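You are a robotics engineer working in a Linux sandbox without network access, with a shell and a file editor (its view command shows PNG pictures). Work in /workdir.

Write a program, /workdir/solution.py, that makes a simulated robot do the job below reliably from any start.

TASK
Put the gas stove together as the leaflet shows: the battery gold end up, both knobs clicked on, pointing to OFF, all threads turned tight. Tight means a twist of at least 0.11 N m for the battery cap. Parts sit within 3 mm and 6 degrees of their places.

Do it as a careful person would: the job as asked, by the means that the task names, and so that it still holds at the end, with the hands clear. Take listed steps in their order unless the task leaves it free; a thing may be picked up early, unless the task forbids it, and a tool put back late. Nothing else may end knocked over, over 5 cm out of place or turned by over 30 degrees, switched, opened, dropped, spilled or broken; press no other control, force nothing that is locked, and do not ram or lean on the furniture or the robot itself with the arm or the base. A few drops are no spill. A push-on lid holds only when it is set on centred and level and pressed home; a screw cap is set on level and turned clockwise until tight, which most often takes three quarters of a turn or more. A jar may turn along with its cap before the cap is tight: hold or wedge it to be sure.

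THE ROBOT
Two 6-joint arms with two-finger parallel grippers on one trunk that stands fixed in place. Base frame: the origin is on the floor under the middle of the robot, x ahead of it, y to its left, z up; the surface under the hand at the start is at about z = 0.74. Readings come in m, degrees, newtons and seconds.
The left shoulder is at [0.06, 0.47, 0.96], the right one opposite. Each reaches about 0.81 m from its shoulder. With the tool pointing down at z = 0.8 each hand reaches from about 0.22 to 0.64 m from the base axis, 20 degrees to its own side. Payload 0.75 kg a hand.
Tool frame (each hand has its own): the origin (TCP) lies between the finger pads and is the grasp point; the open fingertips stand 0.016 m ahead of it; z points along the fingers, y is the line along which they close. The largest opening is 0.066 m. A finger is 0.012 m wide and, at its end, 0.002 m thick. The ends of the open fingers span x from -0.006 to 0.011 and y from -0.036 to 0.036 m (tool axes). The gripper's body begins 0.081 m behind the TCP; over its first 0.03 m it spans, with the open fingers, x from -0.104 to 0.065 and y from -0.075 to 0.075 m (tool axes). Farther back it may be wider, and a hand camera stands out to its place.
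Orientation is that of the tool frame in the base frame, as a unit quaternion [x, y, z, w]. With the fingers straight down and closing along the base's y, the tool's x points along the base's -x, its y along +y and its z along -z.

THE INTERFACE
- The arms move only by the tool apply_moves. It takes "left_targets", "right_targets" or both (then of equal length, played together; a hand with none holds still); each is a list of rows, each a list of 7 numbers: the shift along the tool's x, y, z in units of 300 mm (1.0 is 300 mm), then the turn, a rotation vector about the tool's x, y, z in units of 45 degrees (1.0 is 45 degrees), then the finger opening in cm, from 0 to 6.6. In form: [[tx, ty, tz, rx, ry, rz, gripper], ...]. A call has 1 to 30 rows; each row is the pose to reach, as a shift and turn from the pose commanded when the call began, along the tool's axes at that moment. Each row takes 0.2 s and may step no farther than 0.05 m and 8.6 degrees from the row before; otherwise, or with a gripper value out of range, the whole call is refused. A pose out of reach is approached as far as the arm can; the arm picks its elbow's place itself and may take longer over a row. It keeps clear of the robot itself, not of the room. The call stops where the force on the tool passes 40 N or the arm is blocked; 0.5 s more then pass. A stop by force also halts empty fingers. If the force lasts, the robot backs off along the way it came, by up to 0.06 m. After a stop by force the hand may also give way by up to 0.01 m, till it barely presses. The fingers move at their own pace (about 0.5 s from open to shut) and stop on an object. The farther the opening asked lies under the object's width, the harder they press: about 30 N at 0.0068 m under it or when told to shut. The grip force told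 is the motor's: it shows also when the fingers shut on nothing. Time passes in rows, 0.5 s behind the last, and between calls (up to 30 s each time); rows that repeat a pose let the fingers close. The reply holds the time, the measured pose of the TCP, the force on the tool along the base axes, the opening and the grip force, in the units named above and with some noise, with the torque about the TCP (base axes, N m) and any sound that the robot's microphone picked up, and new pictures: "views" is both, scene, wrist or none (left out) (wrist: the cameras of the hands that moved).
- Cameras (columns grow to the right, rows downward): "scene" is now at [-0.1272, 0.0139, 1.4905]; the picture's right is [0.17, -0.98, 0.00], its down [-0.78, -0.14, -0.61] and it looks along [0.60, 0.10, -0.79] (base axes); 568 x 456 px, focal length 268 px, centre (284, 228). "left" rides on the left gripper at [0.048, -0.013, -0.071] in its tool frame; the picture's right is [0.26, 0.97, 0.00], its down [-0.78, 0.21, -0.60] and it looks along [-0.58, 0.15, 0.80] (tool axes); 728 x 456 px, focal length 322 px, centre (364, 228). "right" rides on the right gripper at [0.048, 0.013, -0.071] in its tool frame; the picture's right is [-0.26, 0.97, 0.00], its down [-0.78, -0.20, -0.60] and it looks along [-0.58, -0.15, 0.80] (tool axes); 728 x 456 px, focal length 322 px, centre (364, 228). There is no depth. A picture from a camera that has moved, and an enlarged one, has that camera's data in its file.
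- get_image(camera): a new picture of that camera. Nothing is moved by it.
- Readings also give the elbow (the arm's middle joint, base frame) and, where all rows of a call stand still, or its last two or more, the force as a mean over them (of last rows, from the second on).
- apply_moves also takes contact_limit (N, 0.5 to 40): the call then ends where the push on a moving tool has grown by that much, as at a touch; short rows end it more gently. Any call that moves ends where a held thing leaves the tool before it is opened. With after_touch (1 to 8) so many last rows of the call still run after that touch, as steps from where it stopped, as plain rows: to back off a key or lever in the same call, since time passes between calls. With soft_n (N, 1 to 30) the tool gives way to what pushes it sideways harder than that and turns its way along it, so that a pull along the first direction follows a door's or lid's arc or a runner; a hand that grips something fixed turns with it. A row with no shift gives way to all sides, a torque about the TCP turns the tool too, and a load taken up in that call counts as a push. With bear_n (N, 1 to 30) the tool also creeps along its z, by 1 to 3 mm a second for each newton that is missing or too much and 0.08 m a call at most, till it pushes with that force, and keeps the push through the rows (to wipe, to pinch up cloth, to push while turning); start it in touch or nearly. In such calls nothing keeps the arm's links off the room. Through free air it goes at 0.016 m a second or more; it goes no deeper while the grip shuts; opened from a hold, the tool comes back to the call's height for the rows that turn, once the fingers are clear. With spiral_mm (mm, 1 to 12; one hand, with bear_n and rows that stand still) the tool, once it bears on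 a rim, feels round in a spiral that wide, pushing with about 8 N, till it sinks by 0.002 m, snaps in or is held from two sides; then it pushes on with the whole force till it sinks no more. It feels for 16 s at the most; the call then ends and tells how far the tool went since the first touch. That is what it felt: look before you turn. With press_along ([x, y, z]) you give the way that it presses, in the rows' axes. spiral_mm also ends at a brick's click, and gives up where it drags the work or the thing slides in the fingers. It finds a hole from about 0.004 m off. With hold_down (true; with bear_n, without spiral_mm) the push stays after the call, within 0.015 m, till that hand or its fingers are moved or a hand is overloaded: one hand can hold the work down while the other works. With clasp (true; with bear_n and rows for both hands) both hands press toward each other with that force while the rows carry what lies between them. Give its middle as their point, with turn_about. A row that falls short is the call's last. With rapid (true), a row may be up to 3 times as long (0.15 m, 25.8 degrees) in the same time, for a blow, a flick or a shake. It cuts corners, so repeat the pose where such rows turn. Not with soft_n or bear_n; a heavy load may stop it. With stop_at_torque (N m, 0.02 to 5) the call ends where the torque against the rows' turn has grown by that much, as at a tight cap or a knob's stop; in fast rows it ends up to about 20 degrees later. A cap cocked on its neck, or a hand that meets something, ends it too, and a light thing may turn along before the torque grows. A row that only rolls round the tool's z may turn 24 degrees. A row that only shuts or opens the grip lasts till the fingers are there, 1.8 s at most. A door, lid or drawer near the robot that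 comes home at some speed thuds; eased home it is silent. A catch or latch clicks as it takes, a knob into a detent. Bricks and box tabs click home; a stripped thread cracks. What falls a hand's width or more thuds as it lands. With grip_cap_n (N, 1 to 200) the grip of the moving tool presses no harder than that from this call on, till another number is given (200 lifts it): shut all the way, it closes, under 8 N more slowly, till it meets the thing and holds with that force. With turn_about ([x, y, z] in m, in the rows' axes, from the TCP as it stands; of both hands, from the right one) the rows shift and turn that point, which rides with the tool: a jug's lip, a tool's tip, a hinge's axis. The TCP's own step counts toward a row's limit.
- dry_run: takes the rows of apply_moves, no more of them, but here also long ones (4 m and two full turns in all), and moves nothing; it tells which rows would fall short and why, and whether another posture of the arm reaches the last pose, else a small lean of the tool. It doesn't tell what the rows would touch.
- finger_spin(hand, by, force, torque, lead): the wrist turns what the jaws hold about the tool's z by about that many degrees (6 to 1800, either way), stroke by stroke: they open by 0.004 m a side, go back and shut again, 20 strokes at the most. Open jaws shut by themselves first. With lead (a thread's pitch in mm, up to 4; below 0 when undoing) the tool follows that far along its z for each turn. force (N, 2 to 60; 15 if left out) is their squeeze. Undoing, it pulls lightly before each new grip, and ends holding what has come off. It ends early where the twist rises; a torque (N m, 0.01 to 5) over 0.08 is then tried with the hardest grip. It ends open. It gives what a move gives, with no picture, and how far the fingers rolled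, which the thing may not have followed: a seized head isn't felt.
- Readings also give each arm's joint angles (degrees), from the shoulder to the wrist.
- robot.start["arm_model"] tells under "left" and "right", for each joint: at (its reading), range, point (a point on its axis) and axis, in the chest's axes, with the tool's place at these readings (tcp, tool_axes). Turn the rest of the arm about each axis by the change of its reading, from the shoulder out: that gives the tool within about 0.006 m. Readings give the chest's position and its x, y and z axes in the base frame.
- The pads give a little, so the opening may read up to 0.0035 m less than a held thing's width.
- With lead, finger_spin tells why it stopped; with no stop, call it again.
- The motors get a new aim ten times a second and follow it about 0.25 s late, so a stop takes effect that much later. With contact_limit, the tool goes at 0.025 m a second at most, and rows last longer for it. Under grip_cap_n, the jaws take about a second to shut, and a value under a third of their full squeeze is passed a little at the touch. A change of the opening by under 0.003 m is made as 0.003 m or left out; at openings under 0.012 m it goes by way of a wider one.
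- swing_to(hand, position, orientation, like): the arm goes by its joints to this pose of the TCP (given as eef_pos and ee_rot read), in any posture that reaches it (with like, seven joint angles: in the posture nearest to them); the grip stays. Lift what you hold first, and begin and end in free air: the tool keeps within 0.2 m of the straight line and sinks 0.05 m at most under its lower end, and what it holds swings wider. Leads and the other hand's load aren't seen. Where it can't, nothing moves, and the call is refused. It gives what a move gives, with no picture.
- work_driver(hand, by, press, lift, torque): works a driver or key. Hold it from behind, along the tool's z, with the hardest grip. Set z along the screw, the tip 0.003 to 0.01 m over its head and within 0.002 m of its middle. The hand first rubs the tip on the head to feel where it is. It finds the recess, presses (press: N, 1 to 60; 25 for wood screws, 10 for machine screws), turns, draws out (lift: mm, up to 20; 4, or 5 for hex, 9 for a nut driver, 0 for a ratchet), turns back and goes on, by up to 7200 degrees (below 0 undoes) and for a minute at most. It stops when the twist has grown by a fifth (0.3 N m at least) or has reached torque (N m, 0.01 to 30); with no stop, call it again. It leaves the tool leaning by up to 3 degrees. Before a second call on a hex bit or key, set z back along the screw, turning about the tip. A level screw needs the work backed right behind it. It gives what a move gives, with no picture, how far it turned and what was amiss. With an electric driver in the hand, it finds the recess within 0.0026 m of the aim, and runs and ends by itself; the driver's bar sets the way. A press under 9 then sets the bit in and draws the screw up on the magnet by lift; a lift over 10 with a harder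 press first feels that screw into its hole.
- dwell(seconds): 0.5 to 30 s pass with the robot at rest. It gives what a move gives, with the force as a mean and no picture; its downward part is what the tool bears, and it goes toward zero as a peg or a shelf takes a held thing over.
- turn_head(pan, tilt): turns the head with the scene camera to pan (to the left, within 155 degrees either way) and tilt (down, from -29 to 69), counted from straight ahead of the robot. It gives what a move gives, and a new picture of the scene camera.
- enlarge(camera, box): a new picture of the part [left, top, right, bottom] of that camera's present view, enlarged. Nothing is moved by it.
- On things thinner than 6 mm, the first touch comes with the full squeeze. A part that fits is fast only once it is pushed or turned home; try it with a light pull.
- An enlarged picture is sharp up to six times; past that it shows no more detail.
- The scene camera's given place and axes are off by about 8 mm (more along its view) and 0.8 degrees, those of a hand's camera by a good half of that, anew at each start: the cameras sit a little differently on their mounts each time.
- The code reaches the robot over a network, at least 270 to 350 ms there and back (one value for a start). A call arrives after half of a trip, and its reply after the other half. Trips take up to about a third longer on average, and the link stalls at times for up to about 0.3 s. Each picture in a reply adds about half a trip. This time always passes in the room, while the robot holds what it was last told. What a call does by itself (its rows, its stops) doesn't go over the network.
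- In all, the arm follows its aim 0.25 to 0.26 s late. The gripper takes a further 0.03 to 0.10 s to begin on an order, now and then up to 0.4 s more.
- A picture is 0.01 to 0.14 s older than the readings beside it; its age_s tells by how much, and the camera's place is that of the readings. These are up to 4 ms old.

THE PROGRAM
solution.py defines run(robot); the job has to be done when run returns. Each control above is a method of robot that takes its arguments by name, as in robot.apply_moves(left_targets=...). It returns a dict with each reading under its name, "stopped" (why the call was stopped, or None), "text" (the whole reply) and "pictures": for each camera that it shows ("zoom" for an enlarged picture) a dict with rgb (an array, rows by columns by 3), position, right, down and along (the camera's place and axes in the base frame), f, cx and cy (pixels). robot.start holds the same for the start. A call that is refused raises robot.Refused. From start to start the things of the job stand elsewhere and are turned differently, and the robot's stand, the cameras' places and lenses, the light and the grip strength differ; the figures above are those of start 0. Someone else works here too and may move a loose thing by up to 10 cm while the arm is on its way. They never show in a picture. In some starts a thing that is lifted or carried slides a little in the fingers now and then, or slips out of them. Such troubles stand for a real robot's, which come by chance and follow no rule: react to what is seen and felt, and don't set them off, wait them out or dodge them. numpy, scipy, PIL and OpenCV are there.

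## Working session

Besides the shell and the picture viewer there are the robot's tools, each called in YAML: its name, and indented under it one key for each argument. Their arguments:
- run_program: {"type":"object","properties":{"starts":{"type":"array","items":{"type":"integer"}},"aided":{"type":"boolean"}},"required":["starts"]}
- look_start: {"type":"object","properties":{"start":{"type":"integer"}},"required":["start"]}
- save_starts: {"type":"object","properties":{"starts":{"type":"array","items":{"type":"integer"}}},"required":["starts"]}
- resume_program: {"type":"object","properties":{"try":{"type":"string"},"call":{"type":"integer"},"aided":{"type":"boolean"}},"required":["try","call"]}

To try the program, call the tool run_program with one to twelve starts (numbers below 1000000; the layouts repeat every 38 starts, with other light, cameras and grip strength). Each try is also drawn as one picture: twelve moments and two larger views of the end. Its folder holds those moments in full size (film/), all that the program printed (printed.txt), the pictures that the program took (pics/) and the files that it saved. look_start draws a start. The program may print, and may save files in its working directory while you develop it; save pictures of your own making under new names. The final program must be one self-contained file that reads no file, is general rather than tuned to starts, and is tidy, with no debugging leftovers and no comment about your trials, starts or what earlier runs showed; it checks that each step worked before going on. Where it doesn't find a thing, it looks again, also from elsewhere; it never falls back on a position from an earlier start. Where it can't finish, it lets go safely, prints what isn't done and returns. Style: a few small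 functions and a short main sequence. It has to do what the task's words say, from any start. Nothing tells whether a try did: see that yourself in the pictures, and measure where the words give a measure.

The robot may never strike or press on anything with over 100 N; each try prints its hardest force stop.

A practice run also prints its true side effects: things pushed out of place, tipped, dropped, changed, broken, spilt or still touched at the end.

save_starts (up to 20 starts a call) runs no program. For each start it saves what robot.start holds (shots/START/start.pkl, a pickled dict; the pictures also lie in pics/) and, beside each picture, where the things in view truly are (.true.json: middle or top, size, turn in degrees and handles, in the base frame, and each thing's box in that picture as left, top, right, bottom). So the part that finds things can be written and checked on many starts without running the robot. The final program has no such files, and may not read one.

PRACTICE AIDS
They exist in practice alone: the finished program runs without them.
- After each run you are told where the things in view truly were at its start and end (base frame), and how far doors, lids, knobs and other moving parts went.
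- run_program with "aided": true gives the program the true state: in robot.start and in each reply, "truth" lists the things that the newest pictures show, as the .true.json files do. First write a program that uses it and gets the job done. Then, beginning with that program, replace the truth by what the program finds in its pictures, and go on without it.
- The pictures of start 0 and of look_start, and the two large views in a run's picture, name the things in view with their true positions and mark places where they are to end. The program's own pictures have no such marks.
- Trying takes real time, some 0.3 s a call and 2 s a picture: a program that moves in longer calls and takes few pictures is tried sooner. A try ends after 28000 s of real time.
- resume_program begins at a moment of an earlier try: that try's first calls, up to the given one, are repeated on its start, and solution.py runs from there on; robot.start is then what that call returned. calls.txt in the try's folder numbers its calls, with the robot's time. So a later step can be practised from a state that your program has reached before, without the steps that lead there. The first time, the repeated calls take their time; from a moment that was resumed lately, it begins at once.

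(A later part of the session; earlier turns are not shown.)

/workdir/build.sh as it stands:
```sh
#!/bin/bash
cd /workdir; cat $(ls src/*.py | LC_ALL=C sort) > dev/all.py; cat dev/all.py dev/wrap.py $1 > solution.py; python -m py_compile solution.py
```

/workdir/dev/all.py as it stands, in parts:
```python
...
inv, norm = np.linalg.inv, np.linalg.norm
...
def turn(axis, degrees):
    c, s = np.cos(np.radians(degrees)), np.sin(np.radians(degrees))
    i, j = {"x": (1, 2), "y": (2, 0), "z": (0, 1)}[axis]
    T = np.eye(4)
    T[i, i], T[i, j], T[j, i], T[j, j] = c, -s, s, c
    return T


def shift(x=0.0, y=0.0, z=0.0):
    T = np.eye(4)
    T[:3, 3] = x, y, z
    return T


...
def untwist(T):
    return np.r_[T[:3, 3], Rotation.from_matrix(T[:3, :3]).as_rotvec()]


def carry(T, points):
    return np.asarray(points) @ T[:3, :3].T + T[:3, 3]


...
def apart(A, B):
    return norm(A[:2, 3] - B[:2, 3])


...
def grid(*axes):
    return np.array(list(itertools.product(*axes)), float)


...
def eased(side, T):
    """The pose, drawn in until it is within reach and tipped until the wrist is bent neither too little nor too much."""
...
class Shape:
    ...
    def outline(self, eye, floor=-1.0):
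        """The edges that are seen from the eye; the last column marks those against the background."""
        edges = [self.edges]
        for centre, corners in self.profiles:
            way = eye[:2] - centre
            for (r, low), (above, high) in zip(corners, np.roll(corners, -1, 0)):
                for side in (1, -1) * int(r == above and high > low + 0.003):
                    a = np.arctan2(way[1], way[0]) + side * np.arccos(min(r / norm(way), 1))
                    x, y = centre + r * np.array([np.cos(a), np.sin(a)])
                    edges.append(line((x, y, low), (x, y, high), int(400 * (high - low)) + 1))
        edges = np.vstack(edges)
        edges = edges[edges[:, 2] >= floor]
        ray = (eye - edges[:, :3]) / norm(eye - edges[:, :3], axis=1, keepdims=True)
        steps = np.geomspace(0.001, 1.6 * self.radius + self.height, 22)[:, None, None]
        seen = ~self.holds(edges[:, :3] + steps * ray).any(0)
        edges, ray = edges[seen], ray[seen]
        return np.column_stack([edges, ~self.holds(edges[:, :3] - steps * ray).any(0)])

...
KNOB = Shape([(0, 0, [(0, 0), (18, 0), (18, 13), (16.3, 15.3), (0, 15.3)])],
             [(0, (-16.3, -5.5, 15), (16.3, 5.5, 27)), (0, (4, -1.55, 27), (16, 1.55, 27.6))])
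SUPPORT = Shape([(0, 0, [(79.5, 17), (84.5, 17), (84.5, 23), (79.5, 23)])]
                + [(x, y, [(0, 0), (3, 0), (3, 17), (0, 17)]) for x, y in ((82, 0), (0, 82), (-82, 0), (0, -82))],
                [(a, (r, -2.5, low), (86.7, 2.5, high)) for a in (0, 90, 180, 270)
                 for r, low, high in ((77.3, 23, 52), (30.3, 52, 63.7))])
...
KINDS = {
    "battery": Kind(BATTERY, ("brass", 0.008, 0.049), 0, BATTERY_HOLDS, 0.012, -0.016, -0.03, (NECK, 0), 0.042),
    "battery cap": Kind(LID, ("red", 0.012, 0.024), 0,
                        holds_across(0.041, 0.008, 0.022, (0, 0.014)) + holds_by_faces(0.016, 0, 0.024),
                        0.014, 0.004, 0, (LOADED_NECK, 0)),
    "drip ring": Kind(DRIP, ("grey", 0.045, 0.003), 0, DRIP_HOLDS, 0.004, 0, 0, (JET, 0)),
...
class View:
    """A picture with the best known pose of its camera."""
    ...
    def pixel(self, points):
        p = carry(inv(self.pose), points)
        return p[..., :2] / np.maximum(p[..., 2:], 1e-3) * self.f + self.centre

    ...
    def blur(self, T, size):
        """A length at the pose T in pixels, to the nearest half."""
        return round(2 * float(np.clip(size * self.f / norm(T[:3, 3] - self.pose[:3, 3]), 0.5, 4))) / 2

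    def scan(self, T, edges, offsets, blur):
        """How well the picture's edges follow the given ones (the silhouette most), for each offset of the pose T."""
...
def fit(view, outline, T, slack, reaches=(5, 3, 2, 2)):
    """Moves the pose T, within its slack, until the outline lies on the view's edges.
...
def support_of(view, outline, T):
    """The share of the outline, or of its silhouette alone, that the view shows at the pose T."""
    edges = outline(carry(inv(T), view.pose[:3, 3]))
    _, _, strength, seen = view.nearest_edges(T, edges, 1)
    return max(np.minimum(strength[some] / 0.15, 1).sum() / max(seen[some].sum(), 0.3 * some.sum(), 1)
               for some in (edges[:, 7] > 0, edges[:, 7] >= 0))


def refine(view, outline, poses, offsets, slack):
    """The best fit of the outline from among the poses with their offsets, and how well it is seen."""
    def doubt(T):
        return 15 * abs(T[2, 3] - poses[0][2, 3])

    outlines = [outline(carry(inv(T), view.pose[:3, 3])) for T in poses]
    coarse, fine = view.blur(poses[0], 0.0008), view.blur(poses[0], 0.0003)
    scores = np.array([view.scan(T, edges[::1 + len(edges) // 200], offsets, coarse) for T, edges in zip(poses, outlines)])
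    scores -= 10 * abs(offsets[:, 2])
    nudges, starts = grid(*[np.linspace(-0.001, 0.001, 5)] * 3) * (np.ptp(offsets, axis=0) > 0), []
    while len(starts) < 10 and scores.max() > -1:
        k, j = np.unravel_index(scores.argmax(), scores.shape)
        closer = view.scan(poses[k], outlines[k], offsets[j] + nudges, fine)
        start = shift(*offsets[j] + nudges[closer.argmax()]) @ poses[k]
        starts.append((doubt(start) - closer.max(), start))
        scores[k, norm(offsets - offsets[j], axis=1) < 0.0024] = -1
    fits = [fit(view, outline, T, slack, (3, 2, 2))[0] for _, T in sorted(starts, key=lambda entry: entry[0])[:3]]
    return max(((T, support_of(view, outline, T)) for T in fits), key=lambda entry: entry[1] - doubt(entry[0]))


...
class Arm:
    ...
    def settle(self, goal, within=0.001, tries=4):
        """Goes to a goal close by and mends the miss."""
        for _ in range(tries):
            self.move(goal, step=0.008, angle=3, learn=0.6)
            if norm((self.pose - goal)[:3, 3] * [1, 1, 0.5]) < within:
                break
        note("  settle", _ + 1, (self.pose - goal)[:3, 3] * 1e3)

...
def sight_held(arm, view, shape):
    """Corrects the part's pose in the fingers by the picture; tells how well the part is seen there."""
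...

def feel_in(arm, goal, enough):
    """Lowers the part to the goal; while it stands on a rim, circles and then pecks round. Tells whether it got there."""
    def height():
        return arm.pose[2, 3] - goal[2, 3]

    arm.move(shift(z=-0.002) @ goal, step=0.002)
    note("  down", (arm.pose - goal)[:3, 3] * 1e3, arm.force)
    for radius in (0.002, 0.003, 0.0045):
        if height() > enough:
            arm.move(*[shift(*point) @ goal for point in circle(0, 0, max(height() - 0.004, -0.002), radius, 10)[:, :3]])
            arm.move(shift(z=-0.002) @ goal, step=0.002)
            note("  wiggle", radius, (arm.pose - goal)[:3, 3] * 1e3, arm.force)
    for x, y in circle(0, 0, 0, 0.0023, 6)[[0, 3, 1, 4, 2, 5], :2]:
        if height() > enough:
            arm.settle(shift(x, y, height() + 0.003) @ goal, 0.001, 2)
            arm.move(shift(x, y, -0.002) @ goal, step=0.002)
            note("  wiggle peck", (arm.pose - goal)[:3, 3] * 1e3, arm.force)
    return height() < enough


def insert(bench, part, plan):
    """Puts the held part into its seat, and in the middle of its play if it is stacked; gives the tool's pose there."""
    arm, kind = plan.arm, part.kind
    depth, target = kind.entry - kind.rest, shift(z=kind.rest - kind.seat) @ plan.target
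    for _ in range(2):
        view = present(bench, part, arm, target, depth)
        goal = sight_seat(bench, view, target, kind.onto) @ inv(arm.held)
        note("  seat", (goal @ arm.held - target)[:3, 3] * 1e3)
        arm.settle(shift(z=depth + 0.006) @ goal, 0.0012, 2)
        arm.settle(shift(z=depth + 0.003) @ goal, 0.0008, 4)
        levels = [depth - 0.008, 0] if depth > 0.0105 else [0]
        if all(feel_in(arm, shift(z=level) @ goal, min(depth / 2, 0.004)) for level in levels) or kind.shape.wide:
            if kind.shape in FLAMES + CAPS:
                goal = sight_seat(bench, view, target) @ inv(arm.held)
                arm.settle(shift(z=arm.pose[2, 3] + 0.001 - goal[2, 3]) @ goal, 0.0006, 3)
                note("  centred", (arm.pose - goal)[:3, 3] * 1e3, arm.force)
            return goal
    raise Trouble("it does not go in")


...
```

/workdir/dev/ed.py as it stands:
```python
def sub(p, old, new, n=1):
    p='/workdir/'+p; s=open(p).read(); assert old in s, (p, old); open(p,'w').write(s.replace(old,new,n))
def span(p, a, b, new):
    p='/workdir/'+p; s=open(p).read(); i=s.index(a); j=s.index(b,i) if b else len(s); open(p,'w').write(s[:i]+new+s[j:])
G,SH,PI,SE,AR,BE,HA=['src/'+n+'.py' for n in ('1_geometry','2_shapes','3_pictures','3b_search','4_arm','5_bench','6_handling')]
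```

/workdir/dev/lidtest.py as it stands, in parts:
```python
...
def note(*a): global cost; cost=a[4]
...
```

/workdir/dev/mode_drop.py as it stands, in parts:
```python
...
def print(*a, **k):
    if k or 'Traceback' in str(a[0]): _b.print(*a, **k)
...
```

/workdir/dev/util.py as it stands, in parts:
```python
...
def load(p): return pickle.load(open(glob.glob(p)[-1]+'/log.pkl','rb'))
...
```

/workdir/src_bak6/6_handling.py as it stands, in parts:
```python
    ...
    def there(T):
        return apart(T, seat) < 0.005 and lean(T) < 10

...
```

```bash
cd /workdir && export OMP_NUM_THREADS=1 && cat > dev/pitch.py <<'EOF'
import sys,pickle,glob
ns={}; exec(open('/workdir/dev/rp.py').read(),ns)
exec(open('/workdir/dev/all.py').read())
np.set_printoptions(suppress=True,linewidth=200,precision=1)
ims=[]
for run,call in (('038_start221',114),('031_start178',103),('023_start114',106),('024_start120',425),('024_start148',857),('020_start106',617)):
    E=pickle.load(open('/workdir/dev/held_%s.pkl'%run,'rb')); L=ns['loadrun'](run)
    e=[e for e in E if e['call']==call][0]
    view=View(ns['getpic'](L,e['call']),e['pose']); view.clear=cv2.imdecode(e['clear'],0); shape=KINDS[e['name']].shape
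    expected, span = e['tool']@e['held'], np.arange(-0.009, 0.0091, 0.0015)
    slack = [0.002, 0.002, 0.002, 0.04, 0.04, 0.03 * (shape in (KNOB, SUPPORT))]
    pose, share = refine(view, shape.outline, [expected], np.zeros((1, 3)), slack)
    def d(p): return (inv(expected)@p)[:3,3]*1e3, np.degrees(untwist(inv(expected)@p)[3:5])
    print(run,e['name'],'first %.2f'%share,*d(pose))
    tips = e['tool'] @ shift(0.004, 0, 0.012); P=[]
    for pitch in (0,-5,5,-10,10,-16,16):
        other, better = refine(view, shape.outline, [tips @ turn("y", pitch) @ inv(tips) @ expected], grid(span, [0], span) @ e['tool'][:3, :3].T, slack)
        print('   ',pitch,'%.2f'%better,*d(other)); P.append(other)
    def draw(T):
        im=ns['overlay'](view,T,shape.outline(carry(inv(T),view.pose[:3,3])),scale=2)
        u,v=(view.pixel(carry(expected,(0,0,shape.height/2)))*2).astype(int); return im[max(v-200,0):v+200,max(u-200,0):u+200]
    if len(ims)<9: ims+=[draw(pose),draw(P[0]),draw(e['tool']@e['after'])]
ns['mosaic'](ims,3)
EOF
python dev/pitch.py
```

```text
038_start221 battery cap first 0.62 [0.7 0.2 1.1] [ 1.1 -2.9]
    0 0.75 [ 2.6  0.2 -0.5] [-0.5 -0.9]
    -5 0.89 [ 3.   0.2 -0.3] [-1.1 -5.8]
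    5 0.94 [1.6 0.  0.1] [-1.8  4.2]
    -10 0.83 [ 2.9  0.2 -0. ] [ 0.7 -9.4]
    10 0.74 [0.9 0.2 0.3] [0.8 7.7]
    -16 0.64 [ 2.4 -0.1  1.3] [ -1.5 -15.5]
    16 0.49 [0.1 0.3 0.5] [ 0.8 15.7]Traceback (most recent call last):
  File "/workdir/dev/pitch.py", line 22, in <module>
    if len(ims)<9: ims+=[draw(pose),draw(P[0]),draw(e['tool']@e['after'])]
                         ~~~~^^^^^^
  File "/workdir/dev/pitch.py", line 20, in draw
    im=ns['overlay'](view,T,shape.outline(carry(inv(T),view.pose[:3,3])),scale=2)
  File "<string>", line 29, in overlay
NameError: name 'carry' is not defined
```

View /workdir/pics/a.png

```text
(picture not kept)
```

```bash
cd /workdir && export OMP_NUM_THREADS=1 && sed -i "s/^ims=\[\]/ims=[]; ns['carry']=carry/" dev/pitch.py && python dev/pitch.py
```

```text
038_start221 battery cap first 0.62 [0.7 0.2 1.1] [ 1.1 -2.9]
    0 0.75 [ 2.6  0.2 -0.5] [-0.5 -0.9]
    -5 0.89 [ 3.   0.2 -0.3] [-1.1 -5.8]
    5 0.94 [1.6 0.  0.1] [-1.8  4.2]
    -10 0.83 [ 2.9  0.2 -0. ] [ 0.7 -9.4]
    10 0.74 [0.9 0.2 0.3] [0.8 7.7]
    -16 0.64 [ 2.4 -0.1  1.3] [ -1.5 -15.5]
    16 0.49 [0.1 0.3 0.5] [ 0.8 15.7]
031_start178 battery cap first 0.72 [-0.9 -0.1 -0. ] [-0.4  0.2]
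    0 0.69 [-0.9  0.1  0.1] [0.1 0.2]
    -5 0.75 [-0.7  0.1  0.2] [ 0.4 -4.6]
    5 0.77 [-1.3  0.1  0.2] [-0.9  4.7]
    -10 0.89 [-0.2  0.   0.1] [ 0.  -8.6]
    10 0.76 [-2.9  0.4  1.4] [1.2 7.9]
    -16 0.60 [-0.6  0.   1.3] [  0.7 -15.4]
    16 0.39 [ 1.9  1.3 -2. ] [ 0.3 15.8]
023_start114 battery cap first 0.55 [-0.4 -0.1  0.9] [ 0.1 -0.1]
    0 0.77 [ 1.4  0.3 -0.4] [ 0.2 -0.8]
    -5 0.87 [ 1.7  0.3 -0.3] [ 0.6 -5.6]
    5 0.85 [ 0.9  0.2 -0.3] [-1.3  3.9]
    -10 0.85 [ 2.3  0.1 -0.4] [-0.7 -8.6]
    10 0.71 [-0.6  0.4  0.7] [-0.6  8.1]
    -16 0.55 [1.6 0.2 1.1] [  0.4 -15.6]
    16 0.37 [ 0.7  1.2 -0.4] [ 0.2 16.1]
024_start120 large flame ring first 0.13 [-0.5 -0.5  0.7] [-0.1 -0. ]
    0 0.29 [ 6.8 -0.7 -3.3] [-0.3  0.3]
    -5 0.40 [ 3.7 -0.8 -1.9] [-1.1 -4.6]
    5 0.30 [ 3.9 -0.5 -5.6] [-0.3  5.5]
    -10 0.52 [ 5.7 -0.1 -3.6] [  0.1 -13.3]
    10 0.23 [-2.4 -0.5 -1.4] [-0.4  9.3]
    -16 0.95 [ 6.3 -0.6 -1.8] [ -1.1 -18.1]
    16 0.21 [-0.4  0.5 -0.6] [-0.2 15.9]
024_start148 small burner cap first 0.68 [-0.6 -0.6  0.7] [-0.5 -0.6]
    0 0.84 [-0.6 -0.2 -1.1] [-0.1 -1.2]
    -5 0.90 [ 0.5 -0.5 -2.3] [-0.3 -5.8]
    5 0.89 [-1.2 -0.6 -1.2] [0.3 4.7]
    -10 0.77 [ 1.3 -0.4 -2.4] [ 0.2 -9.5]
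    10 0.80 [-2.1 -0.7  0.2] [0.3 9.2]
    -16 0.80 [ 2.3  0.1 -1.8] [ -0.2 -15.8]
    16 0.83 [-3.4  0.1  3.2] [ 0.  15.9]
020_start106 knob first 0.64 [ 0.9 -0.5  1.9] [-1.4 -1.3]
    0 0.77 [ 1.  -0.6 -1.1] [-1.2 -1.4]
    -5 0.52 [ 2.  -0.5 -0.9] [-0.9 -5.8]
    5 0.79 [ 0.3 -0.5 -2.4] [-1.  2.]
    -10 0.52 [ 3.3 -0.2  1. ] [ 1.1 -9.1]
    10 0.70 [0.3 0.1 3.9] [-0.3  8.2]
    -16 0.48 [ 6.  -0.3  0.7] [ -0.6 -15.9]
    16 0.70 [-0.1  0.5  2.4] [ 0.6 15.9]
```

View /workdir/pics/a.png

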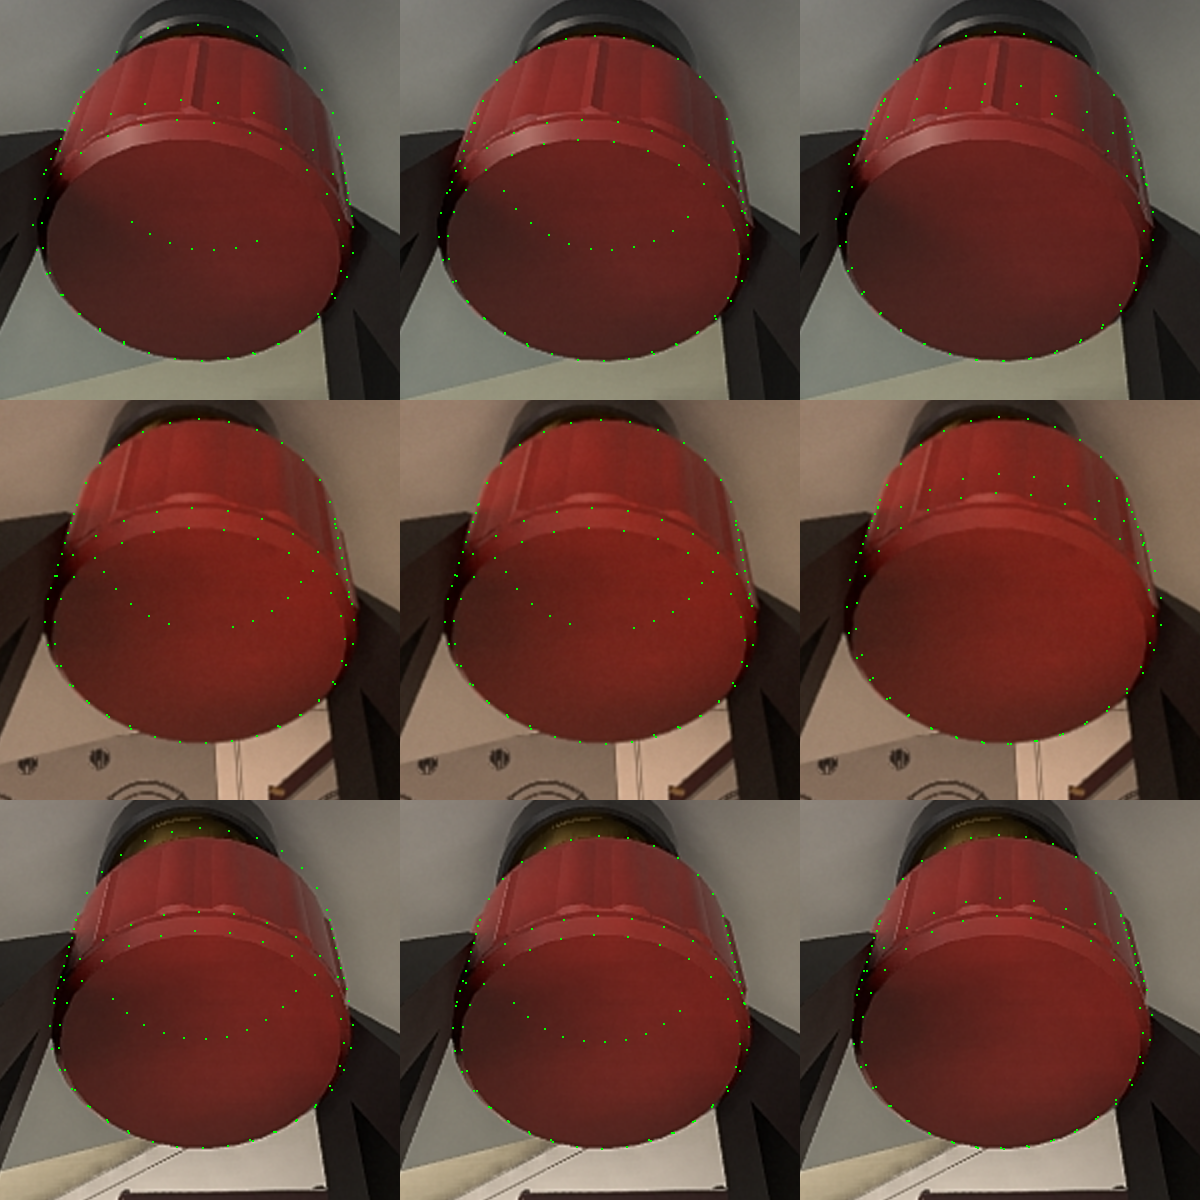

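```bash
cd /workdir && export OMP_NUM_THREADS=1 && cat > dev/phantom.py <<'EOF'
import time
src=open('/workdir/dev/all.py').read()
old='np.geomspace(0.001, 1.6 * self.radius + self.height, 22)'
def build(new):
    g={}; exec(src.replace(old,new),g); return g
import numpy as np
rng=np.random.default_rng(0)
eyes=[d*np.array([np.sin(t)*np.cos(a),np.sin(t)*np.sin(a),np.cos(t)]) for d in (.1,.15,.8) for t,a in zip(np.radians(rng.uniform(10,65,15)),rng.uniform(0,6.3,15))]
ref=build('np.arange(0.001, 1.6 * self.radius + self.height, 0.0004)')
for label,new in (('22',old),('36',old.replace('22','36')),('48',old.replace('22','48'))):
    g=build(new); print(label,end=': ')
    for n,k in g['KINDS'].items():
        t=time.time(); A=[k.shape.outline(e) for e in eyes]; t=time.time()-t; B=[ref['KINDS'][n].shape.outline(e) for e in eyes]
        ex=[(len(a)-len(b))/len(b) for a,b in zip(A,B)]; si=[(a[:,7].sum()-b[:,7].sum())/b[:,7].sum() for a,b in zip(A,B)]
        print('%s %.0f/%.0f%% %.1fms'%(n[:9],100*max(ex),100*max(si),t/len(eyes)*1e3),end=' | ')
    print()
EOF
python dev/phantom.py
```

```text
22: battery 2/3% 0.5ms | battery c 25/45% 0.4ms | drip ring 1/23% 0.8ms | large bas 2/6% 0.6ms | small bas 3/12% 0.5ms | large fla 2/8% 0.6ms | small fla 4/15% 0.6ms | large bur 3/11% 0.4ms | small bur 4/10% 0.4ms | pan suppo 23/29% 18.2ms | knob 3/10% 1.0ms | 
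36: battery 2/3% 0.7ms | battery c 3/5% 0.6ms | drip ring 1/1% 1.3ms | large bas 1/4% 0.9ms | small bas 1/6% 0.8ms | large fla 2/5% 0.9ms | small fla 2/6% 0.8ms | large bur 3/5% 0.5ms | small bur 3/6% 0.6ms | pan suppo 16/19% 30.6ms | knob 2/7% 1.2ms | 
48: battery 2/3% 0.7ms | battery c 3/5% 0.6ms | drip ring 1/1% 1.6ms | large bas 1/5% 0.9ms | small bas 1/6% 0.8ms | large fla 2/4% 1.0ms | small fla 1/9% 0.9ms | large bur 1/5% 0.6ms | small bur 1/5% 0.6ms | pan suppo 13/19% 33.6ms | knob 1/5% 1.7ms | 
```

```bash
cd /workdir && export OMP_NUM_THREADS=1 && cp -r src src_bak11 && cp dev/all.py dev/all_old.py && python - <<'EOF'
exec(open('/workdir/dev/ed.py').read())
sub(SH,'self.height, 22)','self.height, 36)')
sub(HA,'''def feel_in(arm, goal, enough):''','''def hover(arm, goal):
    """Brings the held part to rest at the goal from just above; tells whether the arm gets there."""
    if apart(eased(arm.side, goal), goal) > 0.003:
        return False
    arm.settle(shift(z=0.003) @ goal, 0.0012, 2)
    arm.settle(goal, 0.0008, 4)
    return apart(arm.pose, goal) < 0.0035


def feel_in(arm, goal, enough):''')
sub(HA,'''        arm.settle(shift(z=depth + 0.006) @ goal, 0.0012, 2)
        arm.settle(shift(z=depth + 0.003) @ goal, 0.0008, 4)
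        levels''','''        if not hover(arm, shift(z=depth + 0.003) @ goal):
            note("  NOT THERE", (arm.pose - goal)[:3, 3] * 1e3)
            continue
        levels''')
EOF
./build.sh && python dev/pitch.py | head -26; head -30 dev/stocktest.py; head -20 dev/lidtest.py dev/fliptest.py dev/twintest.py dev/sits.py
```

```text
038_start221 battery cap first 0.72 [0.7 0.2 1.1] [ 1.1 -2.9]
    0 0.95 [ 2.7 -0.1 -0.6] [-1.2 -1. ]
    -5 0.89 [ 3.   0.2 -0.3] [-1.1 -5.8]
    5 0.94 [1.6 0.  0.1] [-1.8  4.2]
    -10 0.83 [ 2.9  0.2 -0. ] [ 0.7 -9.4]
    10 0.83 [0.9 0.3 0.4] [0.8 7.7]
    -16 0.71 [ 2.4 -0.1  1.3] [ -1.5 -15.5]
    16 0.51 [0.1 0.3 0.5] [ 0.8 15.7]
031_start178 battery cap first 0.90 [-0.9 -0.1 -0. ] [-0.3  0.2]
    0 0.86 [-0.9  0.1  0. ] [0.1 0.2]
    -5 0.87 [-0.6  0.1  0.1] [ 0.3 -4.6]
    5 0.84 [-1.7 -0.1  0.4] [-0.6  5. ]
    -10 0.89 [-0.2  0.   0.1] [ 0.  -8.6]
    10 0.76 [-2.9  0.4  1.4] [1.2 7.9]
    -16 0.67 [-0.6  0.   1.3] [  0.6 -15.3]
    16 0.37 [ 1.9  1.3 -2. ] [ 0.3 15.8]
023_start114 battery cap first 0.67 [-0.4 -0.1  0.9] [ 0.1 -0.1]
    0 0.92 [ 1.4  0.3 -0.4] [ 0.2 -0.8]
    -5 0.91 [ 1.7  0.3 -0.4] [ 0.6 -4.4]
    5 0.92 [ 0.9  0.2 -0.3] [-1.3  3.9]
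    -10 0.85 [ 2.3  0.1 -0.4] [-0.7 -8.6]
    10 0.71 [-0.6  0.4  0.7] [-0.6  8.1]
    -16 0.60 [2.1 0.  0.8] [  0.8 -15.2]
    16 0.39 [ 0.7  1.2 -0.4] [ 0.2 16.1]
024_start120 large flame ring first 0.13 [-0.5 -0.5  0.7] [-0.1 -0. ]
    0 0.35 [ 3.4 -0.2 -4.6] [-0.5 -0.2]
import sys,json,pickle,time,glob,re
ns={}; exec(open('/workdir/dev/rp.py').read(),ns); getpic=ns['getpic']
exec(open('/workdir/dev/all.py').read())
N=[]
def note(*a): N.append(a)
for d in sorted(sum((glob.glob('/workdir/runs/'+a) for a in sys.argv[1:]),[])):
    s=int(d.split('start')[1]); L=ns['loadrun'](d)
    class R:
        i=2
        def enlarge(s,**k):
            while L[s.i][0]!='enlarge': s.i+=1
            s.i+=1; return {'pictures':{'zoom':getpic(L,s.i-1,'zoom')}}
    ov=getpic(L,0,'scene'); v=table_view(R(),ov,camera_pose(ov)); seen=locate_stove(v,shift(.5,0,HOB),.4)[0]
    b=Bench.__new__(Bench); b.parts=[]; b.stove=on_hob(seen); v.pose=b.stove@inv(seen)@v.pose
    ov=dict(ov); ov['rgb']=cv2.resize(np.ascontiguousarray(cv2.imread(sorted(glob.glob(d+'/film/*.png'))[-1])[...,::-1]),(730,456),interpolation=cv2.INTER_CUBIC)[:,81:649].copy()
    b.leaflet,share=locate_leaflet(View(ov,v.pose),b.stove); N.clear(); t0=time.time(); b.take_stock(v,2.0)
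    th=json.load(open(f'/workdir/shots/{s%38}/pics/000_scene.true.json'))['things']; c=[t for t in th if t['name']=='gas stove'][0]['centre']
    off=b.stove[:2,3]-[c[0],c[1]+.011]
    err=[min(norm((inv(b.stove)@p.pose)[:2,3]+[c[0],c[1]+.011]-t["centre"][:2]) for t in th) for p in b.parts]
    print(s,round(share,2),len(b.parts),b.missing(),'supports',[round(n[2],2) for n in N if n[1]=='pan support'],'unmatched',[p.name for p,e in zip(b.parts,err) if e>.006],round(time.time()-t0),flush=True)
==> dev/lidtest.py <==
import sys,json,pickle
exec(open('/workdir/dev/all.py').read())
NAMES = {"igniter battery": "battery", "stove knob": "knob", "large burner base": "large base", "small burner base": "small base"}
def note(*a): global cost; cost=a[4]
class A:
    def __init__(s,side): s.side=side
for s in range(38):
    th=json.load(open(f'/workdir/shots/{s}/pics/000_scene.true.json'))['things']
    b=Bench.__new__(Bench); b.arms=[A('left'),A('right')]; b.parts=[]; b.failures=[]
    c=[t for t in th if t['name']=='gas stove'][0]['centre']; b.stove=shift(c[0],c[1]+.011,HOB); b.leaflet=pickle.load(open('/workdir/dev/leaflets.pkl','rb'))[s]
    for t in th:
        name=NAMES.get(t['name'],t['name'])
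        if name in KINDS and name!='battery': b.parts.append(Part(name,shift(*t['centre'][:2],TABLE)@turn('z',t['yaw'])))
    part=[p for p in b.parts if p.name=='battery cap']
    if not part: continue
    part=part[0]; seat=b.seat('battery cap',WELL); o=[]
    for where in (part.pose,seat):
      part.pose=where; b.failures=[]
      for k in range(6):
        plan=b.route(part,seat)

==> dev/fliptest.py <==
import sys,pickle,glob
ns={}; exec(open('/workdir/dev/rp.py').read(),ns)
exec(open('/workdir/dev/all.py').read())
def note(*a): pass
np.set_printoptions(suppress=True,linewidth=200,precision=1)
import time
R={}
for f in sorted(glob.glob('/workdir/dev/insp_024*.pkl')):
    E=pickle.load(open(f,'rb')); L=ns['loadrun'](E[0]['run'])
    for e in E:
        view=View(ns['getpic'](L,e['call']),e['pose']); view.clear=cv2.imdecode(e['clear'],0); kind=KINDS[e['name']]
        if kind.shape.wide: continue
        T=e['seen']; half=shift(z=kind.shape.height/2)
        t=time.time()
        a=match(view,kind,T,0.003,0.0015,turns=[0]); b=match(view,kind,T@half@turn('x',180)@inv(half),0.009,0.0075,turns=[0])
        R.setdefault(e['name'],[]).append('%s:%d l%d %.2f/%.2f %d/%d'%(e['run'][-3:],e['call'],lean(T),a.share,b.share,a.evidence,b.evidence))
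for n in R: print(n, ' | '.join(R[n]))
print(time.time()-t)

==> dev/twintest.py <==
exec(open('/workdir/dev/kp.py').read())
import sys
np.set_printoptions(suppress=True,linewidth=200,precision=1)
K=[k for k in kept('01[678]*') if k['true'] is not None and not KINDS[k['name']].shape.wide]
part=int(sys.argv[1]); 
ov=overturned
for k in K[part::2]:
    v=kview(k); kind=KINDS[k['name']]; sp=k['spots'].astype(float); g=sp[np.isclose(sp[:,2],TABLE,atol=.003)|np.isclose(sp[:,2],HOB,atol=.003)]
    t=k['true']; 
    g=np.unique(np.c_[sp[:,:2],np.where(sp[:,2]>.795,HOB,TABLE)].round(5),axis=0)
    close=search(v,kind,sp,fallen=True)+search(v,kind,g)
    if apart(shift(*t['centre']),k['seat'])<.035: close.append(match(v,kind,k['seat'],0.006,0.003,0.1,kind.sunk,np.arange(24)*kind.period/24))
    overturned=lambda *a: Sighting(a[2],0,0); a=likeliest(kind,close,v)
    overturned=ov; b=likeliest(kind,close,v)
    f=lambda r: 'none' if not r else 'd%.0f l%d s%.2f e%d'%(norm(kind.shape.bounds(r[0].pose)[0]-t['centre'])*1e3,lean(r[0].pose),r[0].share,r[0].evidence)
    if f(a)!=f(b) or t['tilt']>150: print(k['run'],k['call'],k['name'],'tilt',t['tilt'],'|',f(a),'|',f(b),flush=True)
print('n',len(K))

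==> dev/sits.py <==
import sys,re,glob
for d in sorted(glob.glob('/workdir/runs/'+sys.argv[1])):
    print(d[-8:]); o=''
    for l in open(d+'/notes.txt'):
        l=re.sub(r'\s+',' ',l.strip()); l=re.sub(r'(\.\d)\d+(?=[ \]])',lambda m:m.group(1),l) if 0 else l
        m=re.match(r'\[(\d+)\] sits (.*?) (\d\.\d+|0|1) \[(.*?)\] lean (\S+) turn (\S+)',l)
        if m:
            v=[float(x) for x in m.group(4).split()]
            o+=('%s %s'%(m.group(1),''.join(w[0] for w in m.group(2).split())) if not o else '')+' | %d %.1f %.1f %.1f'%(100*float(m.group(3)),*v)+(' l%.0f t%.0f'%(float(m.group(5)),float(m.group(6))) if m.group(2) in('knob','pan support') else '')
            if o.count('|')==2: print(o,end=''); o=''; print()
        elif 'TRUE' in l: 
            v=[float(x) for x in re.search(r'\[([^\]]*)\] \S+ \S+$',l).group(1).split()]
            if max(map(abs,v))>1.7: print('      ^TRUE',*['%.0f'%x for x in v],l.split()[-2])
```

```bash
cd /workdir && export OMP_NUM_THREADS=1 && python - <<'EOF'
exec(open('/workdir/dev/ed.py').read())
sub(PI,'return 15 * abs(T[2, 3] - poses[0][2, 3])','return 15 * abs(T[2, 3] - poses[0][2, 3]) + 0.5 * norm(T[:3, 2] - poses[0][:3, 2])')
EOF
./build.sh && cat > dev/heldcmp.py <<'EOF'
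import sys,pickle,glob,numpy as np,cv2
ns={}; exec(open('/workdir/dev/rp.py').read(),ns)
G=[]
for f in ('all_old','all'):
    g={}; exec(open('/workdir/dev/%s.py'%f).read(),g); g['note']=g['show']=lambda *a:None; G.append(g)
np.set_printoptions(suppress=True,linewidth=200,precision=1)
class A: pass
n=0; S=[]
for f in sorted(glob.glob('/workdir/dev/held_*.pkl'))[int(sys.argv[1])::2]:
    E=pickle.load(open(f,'rb')); L=ns['loadrun'](E[0]['run'])
    for e in E:
        out=[]
        for g in G:
            view=g['View'](ns['getpic'](L,e['call']),e['pose']); view.clear=cv2.imdecode(e['clear'],0)
            a=A(); a.pose=e['tool']; a.held=e['held']
            s=g['sight_held'](a,view,g['KINDS'][e['name']].shape); d=g['untwist'](np.linalg.inv(e['held'])@a.held)
            out.append((s,d[:3]*1e3,np.degrees(d[3:5])))
        n+=1; S.append([o[0] for o in out]+[np.linalg.norm(o[2]) for o in out])
        if np.linalg.norm(out[0][1]-out[1][1])>1.2 or np.linalg.norm(out[0][2]-out[1][2])>2.5 or np.linalg.norm(out[1][2])>4:
            print(e['run'][-3:],e['call'],e['name'],*['| %.2f %s %s'%o for o in out],flush=True)
print(n,np.mean(S,0).round(3).tolist())
EOF
(python dev/heldcmp.py 0 > /tmp/h0 & python dev/heldcmp.py 1 > /tmp/h1; wait); cat /tmp/h0 /tmp/h1
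```

```text
t97 352 large flame ring | 0.94 [-1.5 -0.2 -1.7] [1.6 5.2] | 0.94 [-1.5 -0.2 -1.7] [1.6 5.2]
t97 581 knob | 0.93 [-4.4  0.  -0.7] [0.1 0.6] | 0.93 [-4.   0.1  0.9] [-0.6  0.5]
114 106 battery cap | 0.87 [ 1.7  0.3 -0.3] [ 0.6 -5.6] | 0.87 [ 1.7  0.3 -0.3] [ 0.6 -5.6]
120 425 large flame ring | 0.95 [ 6.3 -0.6 -1.8] [ -1.1 -18.1] | 0.95 [ 6.3 -0.6 -1.8] [ -1.1 -18.1]
120 645 small burner cap | 0.69 [ 9.5 -1.3  1.2] [-1.6 -4.2] | 0.71 [10.1 -1.   1. ] [-0.6 -4.2]
178 103 battery cap | 0.89 [-0.2  0.   0.1] [ 0.  -8.6] | 0.90 [-0.9 -0.1 -0. ] [-0.3  0.2]
126 [0.796, 0.801, 0.986, 0.911]
t98 618 knob | 0.74 [-1.7  0.4  0.1] [-0.1 -8.4] | 0.74 [-1.7  0.4  0.1] [-0.1 -8.4]
118 252 drip ring | 0.78 [-3.4  1.6  0.9] [ 0.9 -0.8] | 0.75 [-3.  -1.1 -0.6] [-2.  -0.6]
148 780 small burner cap | 0.39 [ 0.5 -0.5 -0.2] [-0.8  0.2] | 0.63 [ 3.8 -1.5 -0.2] [-0.4 -6.2]
148 857 small burner cap | 0.87 [-1.4 -1.9  0.7] [-8.2  5.1] | 0.68 [-0.6 -0.6  0.7] [-0.5 -0.6]
221 114 battery cap | 0.83 [ 2.9  0.2 -0. ] [ 0.7 -9.4] | 0.72 [0.7 0.2 1.1] [ 1.1 -2.9]
123 [0.81, 0.814, 0.945, 0.867]
```

```bash
cd /workdir && export OMP_NUM_THREADS=1 && cat > dev/pitch2.py <<'EOF'
import sys,pickle,glob
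ns={}; exec(open('/workdir/dev/rp.py').read(),ns)
src=open('/workdir/dev/all.py').read()
src=src.replace("    fits = [fit(view, outline, T, slack, (3, 2, 2))[0] for _, T in sorted(starts","    DBG(starts,poses,view,outline,slack,doubt)\n    fits = [fit(view, outline, T, slack, (3, 2, 2))[0] for _, T in sorted(starts")
exec(src)
def note(*a): print(*a)
def show(*a): pass
np.set_printoptions(suppress=True,linewidth=200,precision=1)
def DBG(starts,poses,view,outline,slack,doubt):
    for c,T in sorted(starts,key=lambda e:e[0]):
        F=fit(view, outline, T, slack, (3, 2, 2))[0]; d=untwist(inv(poses[0])@T); f=untwist(inv(poses[0])@F)
        print('   %.2f doubt %.2f'%(-c,doubt(T)),d[:3]*1e3,np.degrees(d[3:5]),'->',f[:3]*1e3,np.degrees(f[3:5]),'%.2f'%support_of(view,outline,F))
class A: pass
for run,call in (('038_start221',114),('023_start114',106)):
    E=pickle.load(open('/workdir/dev/held_%s.pkl'%run,'rb')); L=ns['loadrun'](run)
    e=[e for e in E if e['call']==call][0]
    view=View(ns['getpic'](L,e['call']),e['pose']); view.clear=cv2.imdecode(e['clear'],0); shape=KINDS[e['name']].shape
    a=A(); a.pose=e['tool']; a.held=e['held']; sight_held(a,view,shape)
EOF
python dev/pitch2.py
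```

```text
   0.28 doubt 0.00 [-0.  0.  0.] [ 0. -0.] -> [0.7 0.2 1.1] [ 1.1 -2.9] 0.72
   0.54 doubt 0.05 [ 1.5 -0.1  0.4] [ 0. -5.] -> [1.7 0.2 0.6] [ 0.3 -5.5] 0.75
   0.54 doubt 0.05 [ 2.1  0.1 -0.3] [ 0. -5.] -> [1.9 0.1 0.5] [ 0.1 -5.8] 0.80
   0.52 doubt 0.05 [ 1.8 -0.5  0.2] [-2.9 -5. ] -> [ 2.1 -0.1  0.3] [-2.1 -5.9] 0.76
   0.52 doubt 0.06 [ 2.9  0.2 -0.3] [ 2.9 -5. ] -> [ 3.4  0.1 -0.8] [ 1.6 -5.3] 0.80
   0.51 doubt 0.10 [2.6 0.5 0.4] [  2.9 -10. ] -> [2.7 0.3 0.1] [ 1.2 -9.2] 0.80
   0.51 doubt 0.09 [2.9 0.1 0.2] [  0. -10.] -> [ 2.9  0.2 -0. ] [ 0.7 -9.4] 0.83
   0.50 doubt 0.10 [ 3.5  0.3 -0.3] [  2.9 -10. ] -> [ 3.7  0.2 -0.7] [ 2.9 -9.8] 0.81
   0.46 doubt 0.16 [3.  0.3 1.1] [  2.9 -16. ] -> [3.  0.3 0.8] [  3.2 -15.1] 0.81
   0.42 doubt 0.16 [3.  1.3 0.6] [  7.7 -15.9] -> [3.  0.5 1. ] [  5.  -16.5] 0.70
   0.40 doubt 0.15 [2.7 0.1 1. ] [  0.1 -16. ] -> [ 2.4 -0.1  1.3] [ -1.5 -15.5] 0.71
  held 0.7231901342218573 [0.7 0.2 1.1] [ 1.1 -2.9  0. ]
   0.49 doubt 0.00 [-0.  0. -0.] [-0. -0.] -> [-0.4 -0.1  0.9] [ 0.1 -0.1] 0.67
   0.52 doubt 0.05 [ 1.4  0.9 -0. ] [ 2.9 -5. ] -> [ 1.5  0.4 -0.2] [ 1.4 -5.4] 0.85
   0.49 doubt 0.06 [ 2.1  0.2 -1.1] [-0. -5.] -> [ 1.7  0.3 -0.3] [ 0.6 -5.6] 0.87
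   0.46 doubt 0.07 [ 2.5 -0.2 -1.3] [-3. -5.] -> [ 1.8 -0.  -0.4] [-3.  -4.2] 0.86
   0.45 doubt 0.07 [ 2.7  0.4 -1.7] [-0. -5.] -> [ 1.7  0.3 -0.4] [ 0.6 -4.4] 0.91
   0.45 doubt 0.12 [ 2.4  1.9 -0.4] [  7.7 -10. ] -> [ 2.3  1.8 -0.1] [  7.5 -10.9] 0.68
   0.45 doubt 0.08 [ 2.3  0.7 -1.7] [ 2.9 -5. ] -> [ 1.8  0.6 -0.5] [ 2.8 -4.9] 0.87
   0.44 doubt 0.09 [ 2.4  0.2 -0. ] [  2.9 -10. ] -> [ 1.9  0.3 -0.1] [ 2.5 -8.6] 0.80
   0.44 doubt 0.10 [0.2 1.  1.1] [ 7.8 -5. ] -> [0.1 0.8 0.9] [ 7.1 -5. ] 0.79
   0.41 doubt 0.15 [2.2 0.4 0.6] [  2.8 -16. ] -> [1.6 0.2 1.2] [  3.6 -15. ] 0.84
   0.37 doubt 0.16 [2.5 0.9 0.2] [  7.6 -16. ] -> [1.4 0.5 1.4] [  6.3 -15.4] 0.72
  held 0.8692125840620561 [ 1.7  0.3 -0.3] [ 0.6 -5.6  0. ]
```

```bash
cd /workdir && export OMP_NUM_THREADS=1 && cat > dev/pitch3.py <<'EOF'
import sys,pickle,glob
ns={}; exec(open('/workdir/dev/rp.py').read(),ns)
exec(open('/workdir/dev/all.py').read()); ns['carry']=carry
np.set_printoptions(suppress=True,linewidth=200,precision=2)
ims=[]
for run,call in (('038_start221',114),('023_start114',106)):
    E=pickle.load(open('/workdir/dev/held_%s.pkl'%run,'rb')); L=ns['loadrun'](run)
    e=[e for e in E if e['call']==call][0]
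    view=View(ns['getpic'](L,e['call']),e['pose']); view.clear=cv2.imdecode(e['clear'],0); shape=KINDS[e['name']].shape
    expected, span = e['tool']@e['held'], np.arange(-0.009, 0.0091, 0.0015); offs=grid(span, [0], span) @ e['tool'][:3, :3].T
    tips = e['tool'] @ shift(0.004, 0, 0.012)
    for pitch in (5,0,-5):
        T=tips @ turn("y", pitch) @ inv(tips) @ expected; ed=shape.outline(carry(inv(T),view.pose[:3,3]))
        s=view.scan(T,ed,offs,view.blur(T,.0008))-10*abs(offs[:,2]); j=s.argmax()
        print(run,pitch,len(ed),ed[:,7].sum(),'%.2f'%s.max(),offs[j]*1e3,view.blur(T,.0008))
        im=cv2.resize(view.rgb*(.6+.4*view.clear[...,None]),None,fx=2,fy=2).astype('u1'); P=shift(*offs[j])@T
        ns['overlay'](view,P,ed[ed[:,7]>0],im,(0,255,0),2); ns['overlay'](view,P,ed[ed[:,7]==0],im,(0,255,255),2)
        u,v=(view.pixel(carry(expected,(0,0,shape.height/2)))*2).astype(int); ims.append(im[max(v-200,0):v+200,max(u-200,0):u+200])
ns['mosaic'](ims,3)
EOF
python dev/pitch3.py
```

```text
038_start221 5 86 58.0 0.49 [ 2.52 -1.97 -1.  ] 2.5
038_start221 0 87 57.0 0.57 [ 1.17 -0.91  0.24] 2.5
038_start221 -5 93 63.0 0.61 [ 1.36 -1.06 -1.24] 2.5
023_start114 5 86 56.0 0.47 [-1.36  1.08  1.21] 2.5
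023_start114 0 88 58.0 0.51 [ 0. -0.  0.] 2.5
023_start114 -5 93 61.0 0.54 [ 0. -0.  0.] 2.5
```

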